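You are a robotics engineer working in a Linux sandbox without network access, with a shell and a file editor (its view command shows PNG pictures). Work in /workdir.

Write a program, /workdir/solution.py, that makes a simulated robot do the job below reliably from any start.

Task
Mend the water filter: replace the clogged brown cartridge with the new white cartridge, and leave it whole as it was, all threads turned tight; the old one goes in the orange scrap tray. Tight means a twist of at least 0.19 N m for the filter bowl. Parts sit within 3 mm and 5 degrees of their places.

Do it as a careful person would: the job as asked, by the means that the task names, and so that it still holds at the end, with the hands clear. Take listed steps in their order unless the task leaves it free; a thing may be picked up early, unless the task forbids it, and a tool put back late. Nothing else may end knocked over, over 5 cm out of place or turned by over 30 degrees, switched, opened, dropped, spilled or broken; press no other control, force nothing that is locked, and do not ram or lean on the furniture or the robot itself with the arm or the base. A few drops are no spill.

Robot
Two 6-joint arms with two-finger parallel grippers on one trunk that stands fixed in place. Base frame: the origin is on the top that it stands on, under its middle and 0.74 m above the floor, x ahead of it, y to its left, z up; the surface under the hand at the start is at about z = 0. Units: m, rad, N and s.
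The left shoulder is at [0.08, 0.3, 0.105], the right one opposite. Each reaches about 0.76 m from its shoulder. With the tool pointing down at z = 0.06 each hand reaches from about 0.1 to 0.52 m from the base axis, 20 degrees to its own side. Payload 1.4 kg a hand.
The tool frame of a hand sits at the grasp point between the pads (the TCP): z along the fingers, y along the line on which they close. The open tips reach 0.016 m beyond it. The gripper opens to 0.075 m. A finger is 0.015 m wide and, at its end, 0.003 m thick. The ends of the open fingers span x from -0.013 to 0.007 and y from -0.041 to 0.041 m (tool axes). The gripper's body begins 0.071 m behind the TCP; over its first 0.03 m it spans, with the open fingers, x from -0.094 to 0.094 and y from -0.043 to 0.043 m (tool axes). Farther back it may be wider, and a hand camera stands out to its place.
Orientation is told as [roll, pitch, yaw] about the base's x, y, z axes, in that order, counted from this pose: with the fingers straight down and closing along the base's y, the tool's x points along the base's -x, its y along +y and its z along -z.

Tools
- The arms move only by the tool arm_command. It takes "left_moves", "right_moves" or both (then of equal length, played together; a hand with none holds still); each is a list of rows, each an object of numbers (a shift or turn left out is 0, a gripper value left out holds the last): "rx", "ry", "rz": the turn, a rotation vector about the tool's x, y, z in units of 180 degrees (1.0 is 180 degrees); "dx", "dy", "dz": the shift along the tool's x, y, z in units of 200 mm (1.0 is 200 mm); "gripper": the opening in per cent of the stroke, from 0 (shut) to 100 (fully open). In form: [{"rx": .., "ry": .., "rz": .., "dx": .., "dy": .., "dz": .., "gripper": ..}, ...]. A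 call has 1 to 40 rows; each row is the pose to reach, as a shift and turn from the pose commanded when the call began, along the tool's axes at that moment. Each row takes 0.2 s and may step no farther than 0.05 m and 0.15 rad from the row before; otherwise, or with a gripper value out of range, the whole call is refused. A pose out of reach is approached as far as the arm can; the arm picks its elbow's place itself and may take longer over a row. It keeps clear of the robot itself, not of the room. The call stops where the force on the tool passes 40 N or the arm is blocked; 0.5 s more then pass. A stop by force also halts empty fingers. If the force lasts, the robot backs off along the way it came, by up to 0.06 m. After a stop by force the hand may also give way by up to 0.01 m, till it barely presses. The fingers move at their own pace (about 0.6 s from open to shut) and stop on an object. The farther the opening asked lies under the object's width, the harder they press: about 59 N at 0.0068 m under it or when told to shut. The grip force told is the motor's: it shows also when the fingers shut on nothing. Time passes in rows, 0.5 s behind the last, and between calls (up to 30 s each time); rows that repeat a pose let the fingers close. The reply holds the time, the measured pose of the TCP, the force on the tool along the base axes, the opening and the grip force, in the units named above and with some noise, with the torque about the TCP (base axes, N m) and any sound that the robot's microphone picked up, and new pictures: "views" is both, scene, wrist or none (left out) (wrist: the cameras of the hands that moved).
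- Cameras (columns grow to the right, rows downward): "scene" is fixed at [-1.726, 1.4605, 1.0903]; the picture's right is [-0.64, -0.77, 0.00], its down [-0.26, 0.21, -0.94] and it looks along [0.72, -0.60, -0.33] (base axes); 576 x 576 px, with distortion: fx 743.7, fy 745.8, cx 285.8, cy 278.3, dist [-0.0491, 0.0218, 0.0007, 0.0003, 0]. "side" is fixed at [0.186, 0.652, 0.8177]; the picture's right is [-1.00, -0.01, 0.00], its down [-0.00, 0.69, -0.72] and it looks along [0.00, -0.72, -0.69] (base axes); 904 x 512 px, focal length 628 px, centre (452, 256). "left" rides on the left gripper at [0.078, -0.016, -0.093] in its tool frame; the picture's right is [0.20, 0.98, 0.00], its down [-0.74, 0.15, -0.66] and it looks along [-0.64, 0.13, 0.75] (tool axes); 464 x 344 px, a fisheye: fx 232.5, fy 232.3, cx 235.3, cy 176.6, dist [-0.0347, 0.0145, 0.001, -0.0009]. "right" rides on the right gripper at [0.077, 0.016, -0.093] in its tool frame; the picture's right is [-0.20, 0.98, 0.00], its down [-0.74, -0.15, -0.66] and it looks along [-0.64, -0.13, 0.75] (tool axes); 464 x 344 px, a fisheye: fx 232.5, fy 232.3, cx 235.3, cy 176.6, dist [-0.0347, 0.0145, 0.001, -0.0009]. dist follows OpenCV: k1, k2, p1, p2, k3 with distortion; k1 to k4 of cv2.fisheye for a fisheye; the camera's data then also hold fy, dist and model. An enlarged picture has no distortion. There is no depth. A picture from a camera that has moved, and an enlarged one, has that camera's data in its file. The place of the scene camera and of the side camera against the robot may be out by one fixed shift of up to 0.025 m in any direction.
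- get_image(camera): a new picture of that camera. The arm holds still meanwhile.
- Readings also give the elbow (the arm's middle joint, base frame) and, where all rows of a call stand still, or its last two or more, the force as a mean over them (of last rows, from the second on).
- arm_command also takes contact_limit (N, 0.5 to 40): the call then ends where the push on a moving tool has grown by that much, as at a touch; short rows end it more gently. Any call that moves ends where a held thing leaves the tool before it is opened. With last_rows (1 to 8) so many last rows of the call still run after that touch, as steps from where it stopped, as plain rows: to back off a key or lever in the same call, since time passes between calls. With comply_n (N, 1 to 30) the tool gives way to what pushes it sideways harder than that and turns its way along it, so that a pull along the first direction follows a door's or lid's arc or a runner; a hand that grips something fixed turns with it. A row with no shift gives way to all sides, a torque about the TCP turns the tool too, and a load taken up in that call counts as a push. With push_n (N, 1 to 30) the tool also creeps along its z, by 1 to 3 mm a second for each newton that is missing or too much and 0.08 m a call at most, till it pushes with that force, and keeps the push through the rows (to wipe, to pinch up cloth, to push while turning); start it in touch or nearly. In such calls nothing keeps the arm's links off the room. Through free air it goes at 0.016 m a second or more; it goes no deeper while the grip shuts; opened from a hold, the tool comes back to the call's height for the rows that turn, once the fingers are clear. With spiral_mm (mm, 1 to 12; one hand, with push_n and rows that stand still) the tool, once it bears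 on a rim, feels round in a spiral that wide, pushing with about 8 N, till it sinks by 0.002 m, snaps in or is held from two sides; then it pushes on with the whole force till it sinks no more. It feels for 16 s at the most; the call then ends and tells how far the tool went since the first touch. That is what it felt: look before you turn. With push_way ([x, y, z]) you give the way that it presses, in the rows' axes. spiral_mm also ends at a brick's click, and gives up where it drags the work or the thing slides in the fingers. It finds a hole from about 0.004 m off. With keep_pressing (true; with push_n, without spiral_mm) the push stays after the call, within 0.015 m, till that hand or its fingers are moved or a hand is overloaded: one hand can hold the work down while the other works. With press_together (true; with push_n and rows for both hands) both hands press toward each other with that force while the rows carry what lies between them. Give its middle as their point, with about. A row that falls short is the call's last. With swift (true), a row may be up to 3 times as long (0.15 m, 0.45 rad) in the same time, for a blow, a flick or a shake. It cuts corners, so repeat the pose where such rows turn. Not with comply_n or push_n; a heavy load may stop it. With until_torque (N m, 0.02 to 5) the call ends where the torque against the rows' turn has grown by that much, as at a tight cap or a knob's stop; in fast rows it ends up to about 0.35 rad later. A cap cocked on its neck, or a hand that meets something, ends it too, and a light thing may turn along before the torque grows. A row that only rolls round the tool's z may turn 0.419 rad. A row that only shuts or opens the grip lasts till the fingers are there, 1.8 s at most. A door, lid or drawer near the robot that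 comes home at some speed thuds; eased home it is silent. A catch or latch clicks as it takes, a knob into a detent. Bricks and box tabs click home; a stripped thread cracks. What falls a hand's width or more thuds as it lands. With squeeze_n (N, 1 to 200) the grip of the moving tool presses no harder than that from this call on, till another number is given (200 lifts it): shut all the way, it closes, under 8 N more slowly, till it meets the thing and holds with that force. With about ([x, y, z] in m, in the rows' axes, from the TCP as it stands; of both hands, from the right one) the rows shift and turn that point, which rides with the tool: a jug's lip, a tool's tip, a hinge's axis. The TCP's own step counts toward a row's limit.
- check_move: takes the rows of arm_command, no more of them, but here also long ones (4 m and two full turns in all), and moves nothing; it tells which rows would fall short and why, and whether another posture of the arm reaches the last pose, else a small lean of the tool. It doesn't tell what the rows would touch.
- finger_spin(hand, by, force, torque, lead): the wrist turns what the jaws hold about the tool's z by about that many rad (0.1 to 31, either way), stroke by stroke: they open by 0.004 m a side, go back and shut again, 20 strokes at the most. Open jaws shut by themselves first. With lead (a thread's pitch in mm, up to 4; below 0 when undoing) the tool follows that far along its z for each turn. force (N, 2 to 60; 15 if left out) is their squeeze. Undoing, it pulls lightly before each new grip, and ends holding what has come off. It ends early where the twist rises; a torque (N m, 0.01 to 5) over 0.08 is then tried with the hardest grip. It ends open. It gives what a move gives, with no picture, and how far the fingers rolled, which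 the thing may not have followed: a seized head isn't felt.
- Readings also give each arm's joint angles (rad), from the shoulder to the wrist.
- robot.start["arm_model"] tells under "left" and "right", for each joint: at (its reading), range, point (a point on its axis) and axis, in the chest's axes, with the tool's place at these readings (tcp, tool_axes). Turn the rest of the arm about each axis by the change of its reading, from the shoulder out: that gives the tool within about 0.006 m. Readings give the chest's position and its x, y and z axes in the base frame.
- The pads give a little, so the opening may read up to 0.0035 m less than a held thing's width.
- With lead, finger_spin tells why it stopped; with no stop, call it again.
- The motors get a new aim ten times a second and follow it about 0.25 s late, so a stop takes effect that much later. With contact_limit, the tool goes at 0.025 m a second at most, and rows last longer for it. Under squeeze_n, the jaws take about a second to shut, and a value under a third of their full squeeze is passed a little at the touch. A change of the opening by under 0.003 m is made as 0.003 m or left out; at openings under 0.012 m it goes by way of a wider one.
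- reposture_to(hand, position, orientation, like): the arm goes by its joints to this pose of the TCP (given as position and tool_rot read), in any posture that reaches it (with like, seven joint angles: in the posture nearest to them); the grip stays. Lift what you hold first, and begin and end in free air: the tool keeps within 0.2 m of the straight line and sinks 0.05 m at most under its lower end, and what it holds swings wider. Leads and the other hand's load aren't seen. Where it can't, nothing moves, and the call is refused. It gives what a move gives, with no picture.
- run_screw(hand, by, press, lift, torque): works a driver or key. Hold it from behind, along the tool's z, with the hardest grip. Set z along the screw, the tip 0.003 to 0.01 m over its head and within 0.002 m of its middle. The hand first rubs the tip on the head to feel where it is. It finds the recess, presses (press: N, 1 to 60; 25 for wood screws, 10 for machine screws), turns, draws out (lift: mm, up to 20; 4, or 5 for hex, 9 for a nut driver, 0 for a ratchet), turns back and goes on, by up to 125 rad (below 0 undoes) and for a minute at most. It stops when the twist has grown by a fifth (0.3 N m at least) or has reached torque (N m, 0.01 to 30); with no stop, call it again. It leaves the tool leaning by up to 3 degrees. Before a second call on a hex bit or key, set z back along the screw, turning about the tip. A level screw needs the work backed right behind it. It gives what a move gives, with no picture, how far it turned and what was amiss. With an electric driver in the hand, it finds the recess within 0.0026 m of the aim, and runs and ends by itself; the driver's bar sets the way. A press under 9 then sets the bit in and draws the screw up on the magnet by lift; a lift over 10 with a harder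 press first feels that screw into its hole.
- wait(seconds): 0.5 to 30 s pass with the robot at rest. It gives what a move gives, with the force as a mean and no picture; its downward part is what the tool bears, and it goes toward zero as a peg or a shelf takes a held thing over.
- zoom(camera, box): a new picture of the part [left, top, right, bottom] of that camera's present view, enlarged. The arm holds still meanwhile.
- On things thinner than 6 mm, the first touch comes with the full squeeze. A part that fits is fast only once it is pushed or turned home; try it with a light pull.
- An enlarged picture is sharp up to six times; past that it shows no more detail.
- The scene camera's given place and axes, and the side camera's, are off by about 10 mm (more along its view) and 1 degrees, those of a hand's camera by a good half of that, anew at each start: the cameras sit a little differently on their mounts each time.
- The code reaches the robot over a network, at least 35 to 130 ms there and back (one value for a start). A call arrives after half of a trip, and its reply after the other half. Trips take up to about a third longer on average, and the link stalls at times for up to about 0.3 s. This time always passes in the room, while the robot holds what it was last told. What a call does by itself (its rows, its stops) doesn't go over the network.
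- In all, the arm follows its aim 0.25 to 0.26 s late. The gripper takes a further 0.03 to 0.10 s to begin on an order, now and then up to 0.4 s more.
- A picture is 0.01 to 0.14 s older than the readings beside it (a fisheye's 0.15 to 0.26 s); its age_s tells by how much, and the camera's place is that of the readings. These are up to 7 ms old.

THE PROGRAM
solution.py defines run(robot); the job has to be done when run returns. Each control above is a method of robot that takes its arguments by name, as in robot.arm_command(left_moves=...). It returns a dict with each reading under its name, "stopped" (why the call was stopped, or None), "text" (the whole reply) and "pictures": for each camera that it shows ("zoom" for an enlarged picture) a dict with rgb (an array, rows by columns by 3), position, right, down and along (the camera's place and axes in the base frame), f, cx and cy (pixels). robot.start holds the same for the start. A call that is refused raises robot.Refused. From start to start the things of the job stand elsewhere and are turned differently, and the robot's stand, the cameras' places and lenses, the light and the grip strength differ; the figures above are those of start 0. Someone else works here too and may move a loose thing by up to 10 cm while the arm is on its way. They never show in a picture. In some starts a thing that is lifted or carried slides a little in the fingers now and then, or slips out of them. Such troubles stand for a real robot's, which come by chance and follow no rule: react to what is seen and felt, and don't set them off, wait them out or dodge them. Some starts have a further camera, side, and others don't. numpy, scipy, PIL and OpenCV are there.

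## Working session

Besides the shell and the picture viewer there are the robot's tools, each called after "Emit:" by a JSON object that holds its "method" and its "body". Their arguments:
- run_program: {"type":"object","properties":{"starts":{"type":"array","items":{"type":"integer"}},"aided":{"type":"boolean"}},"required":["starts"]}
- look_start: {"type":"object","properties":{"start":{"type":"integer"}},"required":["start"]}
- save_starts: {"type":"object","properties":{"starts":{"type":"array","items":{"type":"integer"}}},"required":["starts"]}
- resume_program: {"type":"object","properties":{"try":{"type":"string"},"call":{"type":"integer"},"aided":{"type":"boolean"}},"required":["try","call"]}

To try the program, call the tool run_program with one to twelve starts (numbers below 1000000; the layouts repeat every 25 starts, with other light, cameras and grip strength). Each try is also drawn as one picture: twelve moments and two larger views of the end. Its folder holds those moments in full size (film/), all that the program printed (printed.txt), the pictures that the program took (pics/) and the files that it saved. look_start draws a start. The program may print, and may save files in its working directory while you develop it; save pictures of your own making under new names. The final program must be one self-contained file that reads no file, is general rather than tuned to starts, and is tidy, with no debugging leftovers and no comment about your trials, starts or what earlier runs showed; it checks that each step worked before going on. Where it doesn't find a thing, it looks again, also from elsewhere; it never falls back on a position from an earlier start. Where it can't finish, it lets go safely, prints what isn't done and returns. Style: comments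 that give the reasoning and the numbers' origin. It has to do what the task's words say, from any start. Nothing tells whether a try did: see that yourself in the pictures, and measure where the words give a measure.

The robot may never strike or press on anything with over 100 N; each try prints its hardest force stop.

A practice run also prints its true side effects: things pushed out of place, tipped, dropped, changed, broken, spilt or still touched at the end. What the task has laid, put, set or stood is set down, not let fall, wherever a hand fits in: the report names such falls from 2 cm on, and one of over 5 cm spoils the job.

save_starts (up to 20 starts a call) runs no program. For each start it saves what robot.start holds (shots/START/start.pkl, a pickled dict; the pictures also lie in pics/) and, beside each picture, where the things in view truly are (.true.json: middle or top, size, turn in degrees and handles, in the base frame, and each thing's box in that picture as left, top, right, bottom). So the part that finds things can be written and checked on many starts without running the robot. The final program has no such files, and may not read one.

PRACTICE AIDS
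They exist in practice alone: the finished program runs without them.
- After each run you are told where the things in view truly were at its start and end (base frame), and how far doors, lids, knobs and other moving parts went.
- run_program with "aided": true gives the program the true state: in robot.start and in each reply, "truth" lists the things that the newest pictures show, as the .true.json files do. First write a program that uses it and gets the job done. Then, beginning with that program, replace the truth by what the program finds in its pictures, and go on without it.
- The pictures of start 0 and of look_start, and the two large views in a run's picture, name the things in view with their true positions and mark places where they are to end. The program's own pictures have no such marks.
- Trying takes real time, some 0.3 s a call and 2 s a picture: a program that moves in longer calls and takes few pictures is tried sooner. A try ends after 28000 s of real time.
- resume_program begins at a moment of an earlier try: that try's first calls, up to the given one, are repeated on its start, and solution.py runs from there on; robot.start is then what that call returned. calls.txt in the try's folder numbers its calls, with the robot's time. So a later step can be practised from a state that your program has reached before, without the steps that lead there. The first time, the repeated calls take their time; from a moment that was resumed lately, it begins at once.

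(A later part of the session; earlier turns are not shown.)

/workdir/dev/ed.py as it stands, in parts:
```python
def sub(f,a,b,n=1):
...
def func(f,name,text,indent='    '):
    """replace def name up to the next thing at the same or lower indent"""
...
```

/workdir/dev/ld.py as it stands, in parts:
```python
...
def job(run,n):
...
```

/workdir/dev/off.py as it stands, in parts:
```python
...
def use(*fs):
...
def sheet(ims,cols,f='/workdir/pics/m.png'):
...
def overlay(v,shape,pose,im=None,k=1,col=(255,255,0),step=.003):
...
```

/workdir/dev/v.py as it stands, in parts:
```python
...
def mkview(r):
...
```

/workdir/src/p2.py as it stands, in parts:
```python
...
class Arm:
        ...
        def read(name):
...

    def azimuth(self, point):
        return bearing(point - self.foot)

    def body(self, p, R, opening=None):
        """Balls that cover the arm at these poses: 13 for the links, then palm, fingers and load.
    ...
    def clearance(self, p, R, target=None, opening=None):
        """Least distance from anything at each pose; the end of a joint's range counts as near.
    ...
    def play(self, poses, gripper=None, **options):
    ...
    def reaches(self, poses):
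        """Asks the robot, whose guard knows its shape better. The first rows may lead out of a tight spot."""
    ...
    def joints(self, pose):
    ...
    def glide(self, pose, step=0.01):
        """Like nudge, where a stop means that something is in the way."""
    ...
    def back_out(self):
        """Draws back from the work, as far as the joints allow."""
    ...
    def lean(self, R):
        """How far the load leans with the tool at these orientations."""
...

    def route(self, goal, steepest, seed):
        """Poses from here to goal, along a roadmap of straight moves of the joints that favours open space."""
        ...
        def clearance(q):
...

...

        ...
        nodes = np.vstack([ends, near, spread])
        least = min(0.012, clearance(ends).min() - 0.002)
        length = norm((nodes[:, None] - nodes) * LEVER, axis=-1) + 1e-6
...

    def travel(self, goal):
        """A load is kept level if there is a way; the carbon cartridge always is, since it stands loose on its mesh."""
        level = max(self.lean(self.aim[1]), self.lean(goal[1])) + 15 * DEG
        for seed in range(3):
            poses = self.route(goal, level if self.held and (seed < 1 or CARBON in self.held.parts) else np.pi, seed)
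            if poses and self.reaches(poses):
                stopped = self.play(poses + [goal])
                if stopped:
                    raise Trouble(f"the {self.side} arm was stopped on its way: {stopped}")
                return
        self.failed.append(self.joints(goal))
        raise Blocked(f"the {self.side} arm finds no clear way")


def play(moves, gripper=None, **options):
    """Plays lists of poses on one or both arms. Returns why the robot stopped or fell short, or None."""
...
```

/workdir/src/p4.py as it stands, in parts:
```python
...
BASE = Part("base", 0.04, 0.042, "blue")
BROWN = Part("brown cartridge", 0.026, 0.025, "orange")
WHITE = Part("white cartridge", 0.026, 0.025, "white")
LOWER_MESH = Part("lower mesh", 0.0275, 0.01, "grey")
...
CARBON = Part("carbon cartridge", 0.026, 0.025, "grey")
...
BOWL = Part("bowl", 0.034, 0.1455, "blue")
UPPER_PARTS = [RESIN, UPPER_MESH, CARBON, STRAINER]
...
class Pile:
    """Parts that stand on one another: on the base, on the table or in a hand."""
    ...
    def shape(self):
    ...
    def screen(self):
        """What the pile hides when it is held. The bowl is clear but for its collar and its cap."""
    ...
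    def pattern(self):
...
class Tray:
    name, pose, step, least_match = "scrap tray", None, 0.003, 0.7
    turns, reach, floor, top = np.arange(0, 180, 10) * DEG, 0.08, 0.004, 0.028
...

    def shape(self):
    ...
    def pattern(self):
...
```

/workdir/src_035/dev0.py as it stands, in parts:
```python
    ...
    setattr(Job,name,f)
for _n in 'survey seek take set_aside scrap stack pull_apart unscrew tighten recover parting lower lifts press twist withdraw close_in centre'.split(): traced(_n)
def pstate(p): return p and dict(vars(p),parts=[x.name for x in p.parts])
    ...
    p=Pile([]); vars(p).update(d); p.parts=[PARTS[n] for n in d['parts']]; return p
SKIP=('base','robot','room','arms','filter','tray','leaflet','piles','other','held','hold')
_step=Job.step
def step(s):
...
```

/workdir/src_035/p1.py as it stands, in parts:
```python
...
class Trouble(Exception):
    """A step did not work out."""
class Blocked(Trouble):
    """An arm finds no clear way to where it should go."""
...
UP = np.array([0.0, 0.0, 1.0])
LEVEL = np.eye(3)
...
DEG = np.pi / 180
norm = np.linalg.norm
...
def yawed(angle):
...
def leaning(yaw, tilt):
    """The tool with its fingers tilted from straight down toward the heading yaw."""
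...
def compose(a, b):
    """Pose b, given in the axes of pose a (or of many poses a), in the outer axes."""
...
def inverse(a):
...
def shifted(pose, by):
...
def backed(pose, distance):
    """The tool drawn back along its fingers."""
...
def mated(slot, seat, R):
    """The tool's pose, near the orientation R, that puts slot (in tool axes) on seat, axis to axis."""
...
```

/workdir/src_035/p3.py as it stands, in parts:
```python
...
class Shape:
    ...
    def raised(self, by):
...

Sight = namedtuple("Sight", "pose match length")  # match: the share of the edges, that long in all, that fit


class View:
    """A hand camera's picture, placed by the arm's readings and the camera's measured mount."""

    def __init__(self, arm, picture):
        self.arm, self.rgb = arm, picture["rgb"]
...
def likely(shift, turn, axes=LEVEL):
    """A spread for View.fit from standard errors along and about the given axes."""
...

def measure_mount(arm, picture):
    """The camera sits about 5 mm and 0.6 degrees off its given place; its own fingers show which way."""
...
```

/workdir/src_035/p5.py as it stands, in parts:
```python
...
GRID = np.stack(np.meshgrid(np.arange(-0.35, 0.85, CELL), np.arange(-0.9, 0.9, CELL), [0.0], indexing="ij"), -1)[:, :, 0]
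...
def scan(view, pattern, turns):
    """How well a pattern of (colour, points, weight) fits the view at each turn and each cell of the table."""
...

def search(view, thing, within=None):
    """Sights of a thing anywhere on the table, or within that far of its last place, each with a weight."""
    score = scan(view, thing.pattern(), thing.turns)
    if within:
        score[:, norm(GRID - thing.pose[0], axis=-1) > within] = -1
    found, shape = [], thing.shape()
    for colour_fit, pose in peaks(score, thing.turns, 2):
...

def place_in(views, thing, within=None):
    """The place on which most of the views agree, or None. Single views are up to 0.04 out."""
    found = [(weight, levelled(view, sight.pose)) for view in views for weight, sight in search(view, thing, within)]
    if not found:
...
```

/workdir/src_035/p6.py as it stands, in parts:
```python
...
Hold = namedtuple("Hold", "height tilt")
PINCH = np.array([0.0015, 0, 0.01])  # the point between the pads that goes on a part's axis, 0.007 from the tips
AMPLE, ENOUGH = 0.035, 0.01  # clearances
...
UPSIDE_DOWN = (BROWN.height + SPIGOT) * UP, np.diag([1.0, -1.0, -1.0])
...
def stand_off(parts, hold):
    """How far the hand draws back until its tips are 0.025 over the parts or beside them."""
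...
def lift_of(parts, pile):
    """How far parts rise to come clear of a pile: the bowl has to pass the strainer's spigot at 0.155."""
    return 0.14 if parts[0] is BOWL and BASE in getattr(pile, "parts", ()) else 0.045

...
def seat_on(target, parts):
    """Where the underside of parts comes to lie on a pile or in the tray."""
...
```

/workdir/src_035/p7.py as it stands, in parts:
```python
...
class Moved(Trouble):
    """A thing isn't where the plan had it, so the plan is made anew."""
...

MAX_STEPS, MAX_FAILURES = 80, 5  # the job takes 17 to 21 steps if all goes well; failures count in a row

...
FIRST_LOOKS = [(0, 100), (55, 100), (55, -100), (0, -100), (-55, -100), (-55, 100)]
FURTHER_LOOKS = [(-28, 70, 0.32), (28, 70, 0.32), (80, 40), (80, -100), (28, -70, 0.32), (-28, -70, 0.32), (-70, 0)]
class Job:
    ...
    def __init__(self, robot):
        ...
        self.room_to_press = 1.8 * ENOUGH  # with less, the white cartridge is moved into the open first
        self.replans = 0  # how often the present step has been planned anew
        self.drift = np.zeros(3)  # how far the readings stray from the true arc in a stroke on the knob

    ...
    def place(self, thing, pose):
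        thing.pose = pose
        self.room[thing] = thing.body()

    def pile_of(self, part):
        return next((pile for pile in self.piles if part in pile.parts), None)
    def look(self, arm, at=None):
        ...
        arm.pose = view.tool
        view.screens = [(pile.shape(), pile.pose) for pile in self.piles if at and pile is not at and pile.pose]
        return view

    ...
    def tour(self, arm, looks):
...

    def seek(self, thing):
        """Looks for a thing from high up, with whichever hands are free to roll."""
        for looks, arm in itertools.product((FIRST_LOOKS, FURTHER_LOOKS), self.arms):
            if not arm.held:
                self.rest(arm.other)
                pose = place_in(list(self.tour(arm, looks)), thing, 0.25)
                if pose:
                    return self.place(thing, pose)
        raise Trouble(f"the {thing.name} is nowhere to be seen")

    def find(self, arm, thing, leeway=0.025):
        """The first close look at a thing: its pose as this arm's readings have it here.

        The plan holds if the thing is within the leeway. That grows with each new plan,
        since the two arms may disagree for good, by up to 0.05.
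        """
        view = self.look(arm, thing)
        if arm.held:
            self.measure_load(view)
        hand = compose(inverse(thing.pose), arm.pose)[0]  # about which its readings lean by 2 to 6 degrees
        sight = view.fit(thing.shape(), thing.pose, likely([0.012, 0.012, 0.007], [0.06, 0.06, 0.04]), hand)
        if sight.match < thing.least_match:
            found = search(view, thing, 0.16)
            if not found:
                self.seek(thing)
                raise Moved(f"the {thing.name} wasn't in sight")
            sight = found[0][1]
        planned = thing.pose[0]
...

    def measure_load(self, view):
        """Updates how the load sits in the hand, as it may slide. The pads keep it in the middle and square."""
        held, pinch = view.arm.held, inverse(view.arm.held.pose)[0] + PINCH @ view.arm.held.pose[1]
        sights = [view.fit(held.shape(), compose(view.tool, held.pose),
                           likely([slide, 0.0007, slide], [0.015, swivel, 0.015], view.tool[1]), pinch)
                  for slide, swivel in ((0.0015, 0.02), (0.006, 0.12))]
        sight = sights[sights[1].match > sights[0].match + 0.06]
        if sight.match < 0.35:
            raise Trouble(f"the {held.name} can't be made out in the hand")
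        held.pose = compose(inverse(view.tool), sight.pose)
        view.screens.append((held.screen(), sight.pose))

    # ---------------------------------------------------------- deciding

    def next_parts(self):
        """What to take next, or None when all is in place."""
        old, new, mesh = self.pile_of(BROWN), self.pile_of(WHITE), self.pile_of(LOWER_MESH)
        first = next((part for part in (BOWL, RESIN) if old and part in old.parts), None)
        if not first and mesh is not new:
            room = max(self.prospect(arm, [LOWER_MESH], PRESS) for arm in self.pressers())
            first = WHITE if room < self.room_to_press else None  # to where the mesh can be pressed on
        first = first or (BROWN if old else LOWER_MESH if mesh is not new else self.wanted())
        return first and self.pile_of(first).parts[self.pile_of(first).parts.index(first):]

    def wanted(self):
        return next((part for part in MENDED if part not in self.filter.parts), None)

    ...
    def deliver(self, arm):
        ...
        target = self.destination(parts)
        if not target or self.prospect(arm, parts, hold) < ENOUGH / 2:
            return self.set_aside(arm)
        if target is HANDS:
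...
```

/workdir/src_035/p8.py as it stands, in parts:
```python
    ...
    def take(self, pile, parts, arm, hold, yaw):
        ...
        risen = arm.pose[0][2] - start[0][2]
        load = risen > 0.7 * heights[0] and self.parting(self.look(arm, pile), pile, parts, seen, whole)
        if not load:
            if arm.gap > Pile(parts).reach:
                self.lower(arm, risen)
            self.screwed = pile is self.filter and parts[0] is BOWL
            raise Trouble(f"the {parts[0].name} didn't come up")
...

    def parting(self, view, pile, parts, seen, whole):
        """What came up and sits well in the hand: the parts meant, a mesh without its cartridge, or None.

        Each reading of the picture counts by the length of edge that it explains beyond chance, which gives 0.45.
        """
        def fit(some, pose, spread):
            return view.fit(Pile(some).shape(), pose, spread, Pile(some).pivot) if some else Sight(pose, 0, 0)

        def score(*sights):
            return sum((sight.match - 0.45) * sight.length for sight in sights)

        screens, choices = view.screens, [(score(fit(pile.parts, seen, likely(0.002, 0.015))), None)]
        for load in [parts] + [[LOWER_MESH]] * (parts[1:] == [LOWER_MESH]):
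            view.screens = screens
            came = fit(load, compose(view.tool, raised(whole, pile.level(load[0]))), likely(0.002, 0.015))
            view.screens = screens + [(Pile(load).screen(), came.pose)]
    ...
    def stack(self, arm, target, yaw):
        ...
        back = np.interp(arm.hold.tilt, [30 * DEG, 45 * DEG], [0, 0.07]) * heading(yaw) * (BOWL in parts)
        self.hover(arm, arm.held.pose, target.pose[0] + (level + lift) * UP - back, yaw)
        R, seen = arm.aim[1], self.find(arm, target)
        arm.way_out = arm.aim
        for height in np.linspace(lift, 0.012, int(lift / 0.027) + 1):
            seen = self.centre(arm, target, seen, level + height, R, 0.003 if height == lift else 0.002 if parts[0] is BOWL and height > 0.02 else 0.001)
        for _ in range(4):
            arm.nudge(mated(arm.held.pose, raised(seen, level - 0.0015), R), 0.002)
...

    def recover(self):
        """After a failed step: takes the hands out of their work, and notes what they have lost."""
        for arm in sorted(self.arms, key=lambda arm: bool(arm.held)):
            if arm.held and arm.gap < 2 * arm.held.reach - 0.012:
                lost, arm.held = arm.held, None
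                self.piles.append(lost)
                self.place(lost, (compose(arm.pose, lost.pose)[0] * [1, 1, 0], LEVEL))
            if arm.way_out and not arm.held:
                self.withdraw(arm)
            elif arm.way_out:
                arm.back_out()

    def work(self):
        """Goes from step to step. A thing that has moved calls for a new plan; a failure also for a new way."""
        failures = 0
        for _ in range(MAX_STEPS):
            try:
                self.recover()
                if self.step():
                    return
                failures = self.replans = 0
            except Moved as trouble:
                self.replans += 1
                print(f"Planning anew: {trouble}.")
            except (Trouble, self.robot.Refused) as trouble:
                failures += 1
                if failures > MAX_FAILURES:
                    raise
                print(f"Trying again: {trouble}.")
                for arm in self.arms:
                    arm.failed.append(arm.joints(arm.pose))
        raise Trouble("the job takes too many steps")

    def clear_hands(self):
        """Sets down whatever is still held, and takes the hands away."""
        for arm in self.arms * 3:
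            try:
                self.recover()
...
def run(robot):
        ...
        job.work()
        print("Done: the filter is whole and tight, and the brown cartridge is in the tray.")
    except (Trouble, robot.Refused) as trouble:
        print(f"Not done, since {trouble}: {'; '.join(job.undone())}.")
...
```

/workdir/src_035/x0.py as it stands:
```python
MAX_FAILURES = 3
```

```bash
cd /workdir; cat > /tmp/e3.py <<'EOF'
exec(open('/workdir/dev/ed.py').read())
# ---- p2
sub('p2.py','def route(self, goal, steepest, seed):','def route(self, goal, margin, steepest, seed):')
sub('p2.py','least = min(0.012, clearance(ends).min() - 0.002)','least = min(margin, clearance(ends).min() - 0.002)')
func('p2.py','travel','''
    def travel(self, goal):
        """Takes a way that leaves room for the readings' error and keeps a load level, if there is one."""
        level = max(self.lean(self.aim[1]), self.lean(goal[1])) + 15 * DEG if self.held else np.pi
        steep = level if self.held and CARBON in self.held.parts else np.pi  # it stands loose on its mesh
        for seed, (margin, steepest) in enumerate([(0.024, level), (0.012, level), (0.012, steep), (0.012, steep)]):
            poses = self.route(goal, margin, steepest, seed)
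            if poses and self.reaches(poses):
                stopped = self.play(poses + [goal])
                if stopped:
                    raise Trouble(f"the {self.side} arm was stopped on its way: {stopped}")
                return
        self.failed.append(self.joints(goal))
        raise Blocked(f"the {self.side} arm finds no clear way")
''')
sub('p2.py','''    def azimuth(self, point):''','''    def misses(self, pile):
        """Whether the fingers have shut too far to be holding a pile."""
        return self.gap < 2 * pile.reach - 0.012

    def azimuth(self, point):''')
# ---- p3
sub('p3.py','''Sight = namedtuple("Sight", "pose match length")  # match: the share of the edges, that long in all, that fit
''','''Sight = namedtuple("Sight", "pose match length")  # match: the share of the edges, that long in all, that fit


def evidence(*sights):
    """The length of edge that fits beyond chance, which gives a match of 0.45. Rival readings of a picture go by it."""
    return sum((sight.match - 0.45) * sight.length for sight in sights)
''')
sub('p3.py','''def measure_mount(arm, picture):''','''def first_sight(view, thing):
    """Fits a thing near its noted place. The readings lean by 2 to 6 degrees about the hand."""
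    hand = compose(inverse(thing.pose), view.tool)[0]
    return view.fit(thing.shape(), thing.pose, likely([0.012, 0.012, 0.007], [0.06, 0.06, 0.04]), hand)


def measure_mount(arm, picture):''')
# ---- p4
sub('p4.py','''name, pose, step, least_match = "scrap tray", None, 0.003, 0.7''','''name, parts, pose, step, least_match = "scrap tray", (), None, 0.003, 0.7''')
# ---- p5
sub('p5.py','''def search(view, thing, within=None):
    """Sights of a thing anywhere on the table, or within that far of its last place, each with a weight."""
    score = scan(view, thing.pattern(), thing.turns)
    if within:
        score[:, norm(GRID - thing.pose[0], axis=-1) > within] = -1
''','''def search(view, thing, cells=True):
    """The best sight of a thing on these cells of the table, if there is any, with a weight."""
    score = np.where(cells, scan(view, thing.pattern(), thing.turns), -1)
''')
sub('p5.py','def place_in(views, thing, within=None):','def place_in(views, thing, cells=True):')
sub('p5.py','search(view, thing, within)]','search(view, thing, cells)]')
# ---- p6
sub('p6.py','BASE in getattr(pile, "parts", ()) else','isinstance(pile, Pile) and BASE in pile.parts else')
# ---- p7
sub('p7.py','''MAX_STEPS, MAX_FAILURES = 80, 5  # the job takes 17 to 21 steps if all goes well; failures count in a row''',
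'''MAX_STEPS = 80  # the job takes 17 to 21 if all goes well
MAX_FAILURES, MAX_REPLANS = 5, 8  # in a row''')
sub('p7.py','''        self.replans = 0  # how often the present step has been planned anew
''','''        self.astray, self.vanished = [], []  # things that have to be looked for, and parts that weren't found
        self.replans = self.failures = 0  # how often the present step has been planned anew, and has failed
''')
func('p7.py','seek','''
    def seek(self, thing):
        """Looks from high up, with each hand that is free to roll, for a thing that has been moved or has fallen."""
        cells = norm(GRID - thing.pose[0], axis=-1) < 0.4
        for known in (self.tray, *self.piles):
            if known not in self.astray:
                cells &= known.body()(GRID + 0.01 * UP) > 0.018
        for looks, arm in itertools.product((FIRST_LOOKS, FURTHER_LOOKS), self.arms):
            if arm.held and arm.held.parts != [LOWER_MESH]:
                continue
            if not arm.other.held:
                self.rest(arm.other)
            views = list(self.tour(arm, looks))
            if thing.parts == UPPER_PARTS and place_in(views, Pile(UPPER_PARTS[:2]), cells):  # the fall parted them
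                self.mislay(Pile(thing.parts[2:]), thing.pose[0])
                del thing.parts[2:]
            pose = place_in(views, thing, cells)
            if pose:
                self.astray.remove(thing)
                return self.place(thing, pose)
        if thing.parts != [BROWN]:
            raise Trouble(f"the {thing.name} is nowhere to be seen")
        # Its colour hides it in the tray. Wherever it is, the filter can be mended without it.
        self.astray.remove(thing)
        self.forget(thing)
        self.vanished += thing.parts
''')
sub('p7.py','''    def pile_of(self, part):''','''    def forget(self, pile):
        self.piles.remove(pile)
        del self.room[pile]

    def mislay(self, pile, over):
        """Notes that a pile has fallen from about that point."""
        self.piles.append(pile)
        self.astray.append(pile)
        self.place(pile, (over * [1, 1, 0], LEVEL))

    def pile_of(self, part):''')
sub('p7.py','''        hand = compose(inverse(thing.pose), arm.pose)[0]  # about which its readings lean by 2 to 6 degrees
        sight = view.fit(thing.shape(), thing.pose, likely([0.012, 0.012, 0.007], [0.06, 0.06, 0.04]), hand)
        if sight.match < thing.least_match:
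            found = search(view, thing, 0.16)
            if not found:
                self.seek(thing)
                raise Moved(f"the {thing.name} wasn't in sight")
''','''        sight = first_sight(view, thing)
        if sight.match < thing.least_match:
            found = search(view, thing, norm(GRID - thing.pose[0], axis=-1) < 0.16)
            if not found and thing is self.filter:  # it is bolted down, so it takes another view
                raise Trouble("the filter can't be made out")
            if not found:
                self.astray.append(thing)
                raise Moved(f"the {thing.name} isn't in sight")
''')
func('p7.py','measure_load','''
    def measure_load(self, view):
        """Updates how the load sits in the hand, as it may slide. The pads keep it in the middle and square."""
        arm, held = view.arm, view.arm.held
        pinch = inverse(held.pose)[0] + PINCH @ held.pose[1]

        def fit(parts, drop, slide, swivel):
            up = held.level(parts[0]) - drop
            spread = likely([slide, 0.0007, slide], [0.015, swivel, 0.015], view.tool[1])
            return view.fit(Pile(parts).shape(), compose(view.tool, raised(held.pose, up)), spread, pinch - up * UP)

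        near, wider = fit(held.parts, 0, 0.0015, 0.02), fit(held.parts, 0, 0.006, 0.12)
        sight, parts, drop = wider if wider.match > near.match + 0.06 else near, held.parts, 0
        if sight.match < 0.6:  # a true fit mostly gives more. If the pads have left its mesh, the resin has fallen.
            guesses = [(fit(some, far, 0.006, 0.2), some, far) for far in np.arange(0.012, held.top - arm.hold.height, 0.011)
                       for some in [held.parts] + [UPPER_PARTS[2:]] * (held.parts == UPPER_PARTS and far > 0.02)]
            sight, parts, drop = max([(sight, parts, drop)] + guesses, key=lambda g: g[0].match - 0.1 * (g[2] > 0))
        if sight.match < 0.48:
            raise Trouble(f"the {held.name} can't be made out in the hand")
        arm.held = Pile(parts, compose(inverse(view.tool), sight.pose))
        arm.hold = Hold(arm.hold.height + drop - held.level(parts[0]), arm.hold.tilt)
        view.screens.append((arm.held.screen(), sight.pose))
        if parts != held.parts:
            self.mislay(Pile(UPPER_PARTS[:2]), sight.pose[0])
            raise Moved("the resin cartridge has slipped out")
''')
sub('p7.py','''        if not target or self.prospect(arm, parts, hold) < ENOUGH / 2:
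            return self.set_aside(arm)''','''        regrip = self.failures > 1 and target is not self.tray
        if not target or regrip or self.prospect(arm, parts, hold) < ENOUGH / 2:
            return self.set_aside(arm)''')
EOF
python3 /tmp/e3.py; cat dev/q2.py; cat dev/off.py; cat dev/v.py
```

```text
import glob,re,collections,numpy as np
S=collections.defaultdict(list)
for f in sorted(glob.glob('/workdir/runs/03[25]_*/dev.txt')):
    cur=None; prev=None
    for l in open(f):
        if 'STEP' in l: held=re.findall(r"'([a-z+]+)'",l.split('] [')[1]); cur='+'.join(held)
        m=re.search(r'> take \S+.*? ([a-z+]+) (left|right) h',l)
        if m: cur=m.group(1)
        if 'measure_load' in l:
            v=float(l.split('fit ')[1].split()[0])
            if prev is None: prev=v
            else: S[cur].append((v if v>prev+.06 else prev,f[14:-8],l.split()[0])); prev=None
for k,v in S.items():
    v.sort(); print(k,len(v),np.percentile([x[0] for x in v],[1,5,25,50]).round(2),v[:6])
import sys,json,glob,pickle,time
def use(*fs):
    for f in fs: exec(compile(open(f'/workdir/src/{f}.py').read(),f,'exec'),globals())
def truth(s):
    T={}
    for f in glob.glob(f'/workdir/shots/{s%25}/pics/*.true.json'):
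        for t in json.load(open(f))['things']:
            if 'centre' in t: T[t['name']]=(np.array(t['centre'][:2]+[0.]),np.radians(t['yaw']))
    return dict(filter=T['filter bowl'],white=T['white cartridge'],tray=T['orange scrap tray'],leaflet=T['filter leaflet'])
class Fake:
    def __init__(s,n): s.start=pickle.load(open(f'/workdir/shots/{n}/start.pkl','rb'))
from PIL import Image
def up(rgb,k): return np.ascontiguousarray(cv2.resize(rgb,None,fx=k,fy=k,interpolation=cv2.INTER_CUBIC if k>1 else cv2.INTER_AREA))
def sheet(ims,cols,f='/workdir/pics/m.png'):
    h=max(i.shape[0] for i in ims); w=max(i.shape[1] for i in ims); W=np.zeros((h*((len(ims)+cols-1)//cols),w*cols,3),np.uint8)
    for n,i in enumerate(ims): W[n//cols*h:n//cols*h+i.shape[0],n%cols*w:n%cols*w+i.shape[1]]=i
    Image.fromarray(W).save(f)
import numpy as np
np.set_printoptions(precision=4,suppress=True,linewidth=200)
class Mock(Fake):
    """perfect kinematics, blank pictures"""
    class Refused(Exception): pass
    def __init__(s,n):
        super().__init__(n); s.t=0; s.calls=0; s.fr=1; s.Q={}; s.R={}
        s.P={k:(np.array(s.start[k+'_position'],float),Rotation.from_euler('xyz',s.start[k+'_tool_rot']).as_matrix()@DOWN) for k in('left','right')}; s.G={k:.075 for k in s.P}
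    def reply(s):
        r=dict(stopped=None,text='',t=s.t,pictures={})
        for k,(p,R) in {**s.P,**s.R}.items(): r.update({k+'_position':p,k+'_tool_rot':Rotation.from_matrix(R@DOWN).as_euler('xyz'),k+'_ft_force':[0,0,0],k+'_torque':[0,0,0],k+'_finger_gap':s.G[k]})
        return r
    def arm_command(s,**kw):
        s.calls+=1; n=0
        for k in s.P:
            rows=kw.get(k+'_moves')
            if not rows: continue
            assert len(rows)<=40; a=last=s.P[k]; n=len(rows)
            for r in rows:
                P=compose(a,(np.array([r.get(x,0) for x in('dx','dy','dz')])*.2,rot(np.array([r.get(x,0) for x in('rx','ry','rz')])*np.pi)))
                assert norm(P[0]-last[0])<=.05 and norm(rotvec(P[1]@last[1].T))<=.15,('step',norm(P[0]-last[0]),norm(rotvec(P[1]@last[1].T))); last=P
                if 'gripper' in r: s.G[k]=r['gripper']*.00075
                if s.fr:
                    foot=np.array(s.start['arm_model'][k]['point'][0])*[1,1,0]; qa=solve_arm(foot,*P)[0]; f=s.fr*np.array([.2,.24,.2,.75,.68,.75])*DEG
                    s.Q[k]=np.clip(s.Q.get(k,qa),qa-f,qa+f); s.R[k]=tool_at(foot,s.Q[k])
            s.P[k]=last
        s.t+=.2*n+.7
        return s.reply()
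    def check_move(s,**kw): return dict(text='every row is in reach')
    def get_image(s,camera): return dict(pictures={camera:s.start['pictures'][camera]},text='')
    def wait(s,seconds): return s.reply()
def mkarms(s):
    m=Mock(s); room=fixtures(); arms=[Arm(m,h,room) for h in ('left','right')]; arms[0].other,arms[1].other=arms[::-1]; return m,room,arms
def dots(im,uv,k=1,col=(255,255,0),r=12):
    for u in uv: cv2.circle(im,tuple(np.round(((u+0.5)*k-0.5)*16).astype(int)),r,col,-1,cv2.LINE_AA,4)
    return im
def overlay(v,shape,pose,im=None,k=1,col=(255,255,0),step=.003):
    im=up(v.rgb,k) if im is None else im
    return dots(im,v.outline(shape,pose,np.zeros(3),step)[0],k,col)
def maskim(v):
    g=np.stack(np.meshgrid(np.linspace(-1.1,1.1,400),np.linspace(-.8,.8,300)),-1).reshape(-1,2); t=norm(g,axis=1)[:,None]
    X=v.eye+np.c_[g/t*np.sin(t),np.cos(t)]@v.axes.T; sh=v.shows(X); im=v.rgb.copy(); uv=np.rint(v.project(X[~sh])).astype(int)
    ok=(uv>=0).all(1)&(uv<[464,344]).all(1); uv=uv[ok][::3]; im[uv[:,1],uv[:,0]]=(0,255,255); return im
# v.py run n1 n2 ... : overlays of the fits in these pictures
exec(open('/workdir/dev/off.py').read()); use('p1','p2','p3','p4','p5')
def load(run):
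    return pickle.load(open(glob.glob(f'/workdir/runs/{run}*/views.pkl')[0],'rb'))
class FA: pass
def mkview(r):
    a=FA(); a.gap=r['gap']; a.camera=r['camera']; a.given_camera=r['given']; a.table_tint=r['tint']; return View(a,r['pic'])
if __name__=='__main__':
    R={r['n']:r for r in load(sys.argv[1])}; ims=[]; k=float(__import__('os').environ.get('K',1.4))
    for n in sys.argv[2:]:
        n,_,w=n.partition(':'); r=R[min(R,key=lambda m:abs(m-int(n)))]; v=mkview(r); im=up(v.rgb,k); F=r['fits']
        if w: F=[F[int(i)] for i in w.split(',') if i!='x']
        for i,f in enumerate(F):
            v.screens=[(Shape(**s),p) for s,p in f[5]]; dots(im,v.outline(Shape(**f[0]),f[2],np.zeros(3),.003)[0],k,[(255,255,0),(255,0,255),(0,255,255),(255,0,0)][i%4],10)
        cv2.putText(im,'%d %s'%(r['n'],' '.join('%.2f'%f[3] for f in F)),(5,20),0,.6,(0,255,0),2); ims.append(im)
    sheet(ims,3 if len(ims)>4 else 2)
```

```bash
cd /workdir; diff -r src_035 src | grep -c '^[<>]'; cat > /tmp/e4.py <<'EOF'
exec(open('/workdir/dev/ed.py').read())
func('p7.py','measure_load','''
    def measure_load(self, view):
        """Updates how the load sits in the hand, as it may slide. The pads keep it in the middle and square."""
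        arm, held = view.arm, view.arm.held
        pinch = inverse(held.pose)[0] + PINCH @ held.pose[1]

        def fit(parts, slid, spread, swivel):
            up = held.level(parts[0]) - slid
            return view.fit(Pile(parts).shape(), compose(view.tool, raised(held.pose, up)),
                            likely([spread, 0.0007, spread], [0.015, swivel, 0.015], view.tool[1]), pinch - up * UP)

        near, wider = fit(held.parts, 0, 0.0015, 0.02), fit(held.parts, 0, 0.006, 0.12)
        guesses = [(wider if wider.match > near.match + 0.06 else near, held.parts, 0)]
        if guesses[0][0].match < 0.6:  # a true fit mostly gives more, a false one under 0.45
            for slid in np.arange(0.012, held.top - arm.hold.height, 0.011):
                guesses.append((fit(held.parts, slid, 0.006, 0.2), held.parts, slid))
                if held.parts == UPPER_PARTS and slid > 0.02:  # the pads have left the mesh, so the resin may be gone
                    guesses.append((fit(UPPER_PARTS[2:], slid, 0.006, 0.2), UPPER_PARTS[2:], slid))
        sight, parts, slid = max(guesses, key=lambda guess: guess[0].match - 0.1 * (guess[2] > 0))
        if sight.match < 0.48:
            raise Trouble(f"the {held.name} can't be made out in the hand")
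        fallen = held.parts[:-len(parts)]
        arm.hold = Hold(arm.hold.height + slid - held.level(parts[0]), arm.hold.tilt)
        held.parts, held.pose = list(parts), compose(inverse(view.tool), sight.pose)
        view.screens.append((held.screen(), sight.pose))
        if fallen:
            self.mislay(Pile(fallen), sight.pose[0])
            raise Moved(f"the {fallen[0].name} has slipped out")
''')

# ---- p8
sub('p8.py','''        load = risen > 0.7 * heights[0] and self.parting(self.look(arm, pile), pile, parts, seen, whole)
        if not load:
            if arm.gap > Pile(parts).reach:
                self.lower(arm, risen)
''','''        slipped = arm.misses(Pile(parts))
        load = parts if slipped else risen > 0.7 * heights[0] and self.parting(self.look(arm, pile), pile, parts, seen, whole)
        if not load:
            self.lower(arm, risen)
''')
sub('p8.py','''        else:
            self.piles.remove(pile)
            del self.room[pile]
        for height''','''        else:
            self.forget(pile)
        if slipped:
            raise Trouble(f"the {parts[0].name} slipped out")
        for height''')
func('p8.py','parting','''
    def parting(self, view, pile, parts, seen, whole):
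        """What came up and sits well in the hand: the parts meant, a mesh without its cartridge, or None."""
        def fit(some, pose, spread):
            return view.fit(Pile(some).shape(), pose, spread, Pile(some).pivot) if some else Sight(pose, 0, 0)

        screens, choices = view.screens, [(evidence(fit(pile.parts, seen, likely(0.002, 0.015))), None)]
        for load in [parts] + [[LOWER_MESH]] * (parts[1:] == [LOWER_MESH]):
            view.screens = screens
            came = fit(load, compose(view.tool, raised(whole, pile.level(load[0]))), likely(0.002, 0.015))
            view.screens = screens + [(Pile(load).screen(), came.pose)]
            stayed = fit(pile.parts[:-len(load)], seen, likely(0.005, 0.08))
            choices.append((evidence(came, stayed), load if came.match > 0.55 else None))
        return max(choices, key=lambda choice: choice[0])[1]
''')
sub('p8.py','''        for height in np.linspace(lift, 0.012, int(lift / 0.027) + 1):
            seen = self.centre(arm, target, seen, level + height, R, 0.003 if height == lift else 0.002 if parts[0] is BOWL and height > 0.02 else 0.001)
''','''        # A step down can overshoot by a fifth of its length, so the last before the spigot is short.
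        for height in [*np.linspace(lift, 0.021, int(lift / 0.027) + 1), 0.012]:
            seen = self.centre(arm, target, seen, level + height, R, np.interp(height, [0.012, 0.021], [0.001, 0.002]) + 0.001 * (height == lift))
''')
EOF
python3 /tmp/e4.py; grep -n "def set_aside" -A 36 src/p8.py
```

```text
148
130:    def set_aside(self, arm):
131-        pile = arm.held
132-        place, yaw = self.free_place(arm, pile.parts, arm.hold)
133-        self.hover(arm, pile.pose, place + 0.045 * UP, yaw)
134-        self.measure_load(self.look(arm))
135-        above = mated(pile.pose, (place + 0.045 * UP, yawed(yaw) @ arm.stance), arm.aim[1])
136-        arm.glide(shifted(above, -0.01 * UP))
137-        # The table should be met 0.035 further down; the readings are up to 0.02 out.
138-        if not 0.01 < self.lower(arm, 0.06) < 0.06:
139-            self.places = self.places[norm((self.places - place)[:, :2], axis=1) > 0.07]
140-            arm.glide(above)
141-            raise Trouble(f"the place meant for the {pile.name} isn't bare table")
142-        seen, arm.way_out = compose(arm.pose, pile.pose), backed(arm.pose, stand_off(pile.parts, arm.hold))
143-        self.piles.append(pile)
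144-        self.room_to_press *= 0.5 if pile.parts == [WHITE] else 1  # it won't get much better than this
145-        self.place(pile, (seen[0] * [1, 1, 0], LEVEL))
146-        self.withdraw(arm)
147-        self.find(arm, pile)
148-
149-    def scrap(self, arm, yaw):
150-        def foot():
151-            return arm.held.pose if arm.held.pose[1][2, 2] < 0 else compose(arm.held.pose, UPSIDE_DOWN)
152-
153-        self.hover(arm, foot(), self.tray.pose[0] + 0.055 * UP, yaw)
154-        seen, arm.way_out = self.find(arm, self.tray), arm.aim
155-        for height in (0.055, self.tray.floor + 0.015):
156-            arm.glide(mated(foot(), raised(seen, height), arm.aim[1]))
157-            seen = self.sight(arm, self.tray, seen)
158-        if not 0.005 < self.lower(arm, 0.03) < 0.03:
159-            raise Trouble("the tray's floor isn't where it was seen")
160-        arm.way_out = backed(arm.pose, 0.06)
161-        self.withdraw(arm, 0.066)  # the tray is only 0.11 wide
162-
163-    def stack(self, arm, target, yaw):
164-        """Puts the load on a pile: centres it over the spigot by sight, lowers it and sees that it is home."""
165-        parts = arm.held.parts
166-        level, lift = Pile(target.parts + parts).level(parts[0]), lift_of(parts, target)
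```

```bash
cd /workdir; cat > /tmp/e5.py <<'EOF'
exec(open('/workdir/dev/ed.py').read())
sub('p7.py','''    def measure_load(self, view):''','''    def measure_load(self, view, needed=True):''')
sub('p7.py','''        if sight.match < 0.48:
            raise Trouble(f"the {held.name} can't be made out in the hand")
''','''        if sight.match < 0.48:
            if needed:
                raise Trouble(f"the {held.name} can't be made out in the hand")
            return
''')
sub('p7.py','''        self.piles.remove(pile)
        del self.room[pile]
''','''        self.piles.remove(pile)
        self.astray.discard(pile)
        del self.room[pile]
''')
sub('p7.py','''        self.piles.append(pile)
        self.astray.append(pile)
        self.place(pile, (over * [1, 1, 0], LEVEL))
''','''        self.piles.append(pile)
        self.place(pile, (over * [1, 1, 0], LEVEL))
        self.astray.add(pile)
''')
sub('p7.py','''        self.room[thing] = thing.body()
''','''        self.room[thing] = thing.body()
        self.astray.discard(thing)
''')
sub('p7.py','''        self.astray, self.vanished = [], []''','''        self.astray, self.vanished = set(), []''')
sub('p7.py','''                self.astray.remove(thing)
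                return self.place(thing, pose)''','''                return self.place(thing, pose)''')
sub('p7.py','''        self.astray.remove(thing)
        self.forget(thing)''','''        self.forget(thing)''')
sub('p7.py','self.astray.append(thing)','self.astray.add(thing)')
sub('p7.py','''        view.screens = [(pile.shape(), pile.pose) for pile in self.piles if at and pile is not at and pile.pose]
''','''        view.screens = [(pile.shape(), pile.pose) for pile in self.piles if at and pile not in {at} | self.astray]
''')
sub('p2.py','''    def azimuth(self, point):''','''    def underside(self):
        """The pose, in tool axes, of the side on which the load is set down: the one that faces from the palm."""
        return self.held.pose if self.held.pose[1][2, 2] < 0 else compose(self.held.pose, UPSIDE_DOWN)

    def azimuth(self, point):''')
func('p8.py','hover','''
    def hover(self, arm, place, yaw):
        """Carries the load until its underside is at place."""
        self.rest(arm.other)
        arm.travel(mated(arm.underside(), (place, yawed(yaw) @ arm.stance), leaning(yaw, arm.hold.tilt)))
''')
func('p8.py','set_aside','''
    def set_aside(self, arm):
        """Stands the load on the table. That works by feel, so also with a load that has slid out of sight."""
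        pile = arm.held
        place, yaw = self.free_place(arm, pile.parts, arm.hold)
        self.hover(arm, place + 0.045 * UP, yaw)
        self.measure_load(self.look(arm), needed=False)
        above = mated(arm.underside(), (place + 0.045 * UP, yawed(yaw) @ arm.stance), arm.aim[1])
        arm.glide(shifted(above, -0.01 * UP))
        depth = self.lower(arm, 0.06)
        self.measure_load(self.look(arm), needed=False)
        foot = compose(arm.pose, arm.underside())[0]
        # The readings are up to 0.025 out, or more if place after place seems too high.
        if depth >= 0.06 or foot[2] > 0.025 + 0.01 * self.failures:
            self.places = self.places[norm((self.places - place)[:, :2], axis=1) > 0.07]
            arm.glide(above)
            raise Trouble(f"the place meant for the {pile.name} isn't bare table")
        self.piles.append(pile)
        self.room_to_press *= 0.5 if pile.parts == [WHITE] else 1  # it won't get much better than this
        self.place(pile, (foot * [1, 1, 0], LEVEL))
        arm.way_out = backed(arm.pose, stand_off(pile.parts, arm.hold))
        self.withdraw(arm)
        self.find(arm, pile)
''')
func('p8.py','scrap','''
    def scrap(self, arm, yaw):
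        self.hover(arm, self.tray.pose[0] + 0.055 * UP, yaw)
        seen, arm.way_out = self.find(arm, self.tray), arm.aim
        for height in (0.055, self.tray.floor + 0.015):
            arm.glide(mated(arm.underside(), raised(seen, height), arm.aim[1]))
            seen = self.sight(arm, self.tray, seen)
        if not 0.005 < self.lower(arm, 0.03) < 0.03:
            raise Trouble("the tray's floor isn't where it was seen")
        arm.way_out = backed(arm.pose, 0.06)
        self.withdraw(arm, 0.066)  # the tray is only 0.11 wide
''')
sub('p8.py','self.hover(arm, arm.held.pose, target.pose[0]','self.hover(arm, target.pose[0]')
sub('p8.py','''        for height in [*np.linspace(lift, 0.021, int(lift / 0.027) + 1), 0.012]:
            seen = self.centre(arm, target, seen, level + height, R, np.interp(height, [0.012, 0.021], [0.001, 0.002]) + 0.001 * (height == lift))
''','''        for height in np.linspace(lift, 0.021, int(lift / 0.027) + 1):
            seen = self.centre(arm, target, seen, level + height, R, 0.003 if height == lift else 0.002)
        seen = self.centre(arm, target, seen, level + 0.012, R, 0.001)
''')
func('p8.py','recover','''
    def recover(self):
        """After a failed step: takes the hands out of their work, and notes what they have lost."""
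        for arm in sorted(self.arms, key=lambda arm: bool(arm.held)):
            if arm.held and arm.misses(arm.held):
                self.lose(arm)
            elif arm.way_out and arm.held:
                arm.back_out()
            elif arm.way_out:
                self.withdraw(arm)

    def lose(self, arm):
        """The load has slipped out. It is astray, unless a picture shows it on the pile that it was just over."""
        lost, arm.held, foot = arm.held, None, compose(arm.pose, arm.held.pose)[0]
        under = [pile for pile in self.piles if norm((foot - seat_on(pile, lost.parts)) * [1, 1, 0.15]) < 0.04]
        self.mislay(lost, foot)
        arm.way_out = backed(arm.pose, 0.06 if under or arm.way_out else 0)
        self.withdraw(arm)
        for pile in under[:1]:
            view = self.look(arm, pile)
            if evidence(first_sight(view, Pile(pile.parts + lost.parts, pile.pose))) > evidence(first_sight(view, pile)):
                self.forget(lost)
                pile.parts += lost.parts
                self.place(pile, pile.pose)
''')
func('p8.py','work','''
    def work(self):
        """Goes from step to step. A thing that has moved calls for a new plan; a failure also for a new way."""
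        for _ in range(MAX_STEPS):
            try:
                self.recover()
                while self.astray:
                    self.seek(min(self.astray, key=lambda thing: thing.name))
                if self.step():
                    return
                self.failures = self.replans = 0
            except Moved as trouble:
                self.replans += 1
                if self.replans > MAX_REPLANS:
                    raise
                print(f"Planning anew: {trouble}.")
            except (Trouble, self.robot.Refused) as trouble:
                self.failures += 1
                if self.failures > MAX_FAILURES:
                    raise
                print(f"Trying again: {trouble}.")
                for arm in self.arms:
                    arm.failed.append(arm.joints(arm.pose))
        raise Trouble("the job takes too many steps")
''')
sub('p8.py','''        print("Done: the filter is whole and tight, and the brown cartridge is in the tray.")
''','''        brown = "slipped out and wasn't seen again, so it may not be in" if job.vanished else "is in"
        print(f"The filter is whole and tight. The brown cartridge {brown} the tray.")
''')
# dev state
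sub('dev0.py',"SKIP=('base',","SKIP=('astray','base',")
sub('dev0.py',"for _n in 'survey seek ","for _n in 'survey seek lose ")
EOF
python3 /tmp/e5.py; ./d.sh x0.py; cat > dev/q3.py <<'EOF'
# replay measure_load on saved views: q3.py run n...
exec(open('/workdir/dev/ld.py').read())
exec(open('/workdir/dev/v.py').read().split("if __name__")[0].split("use('p1','p2','p3','p4','p5')")[1])
R={r['n']:r for r in load(sys.argv[1])}; ims=[]
for n in sys.argv[2:]:
    r=R[min(R,key=lambda m:abs(m-int(n)))]; v=mkview(r); a=v.arm; a.held=Pile([BOWL],compose(inverse(v.tool),r['fits'][0][1])); a.hold=Hold(0.075,0.5)
    t0=time.time()
    try: Job.measure_load(None,v); print(r['n'],a.hold,time.time()-t0)
    except Trouble as e: print(r['n'],e)
    v.screens=[]; ims.append(overlay(v,a.held.shape(),compose(v.tool,a.held.pose),k=1.3))
sheet(ims,2)
EOF
python3 dev/q3.py 035_start136 200 208 216 227
```

```text
200 Hold(height=0.075, tilt=0.5) 0.08433842658996582
208 Hold(height=np.float64(0.109), tilt=0.5) 0.32999444007873535
216 Hold(height=np.float64(0.131), tilt=0.5) 0.3230311870574951
227 Hold(height=np.float64(0.109), tilt=0.5) 0.28145289421081543
```

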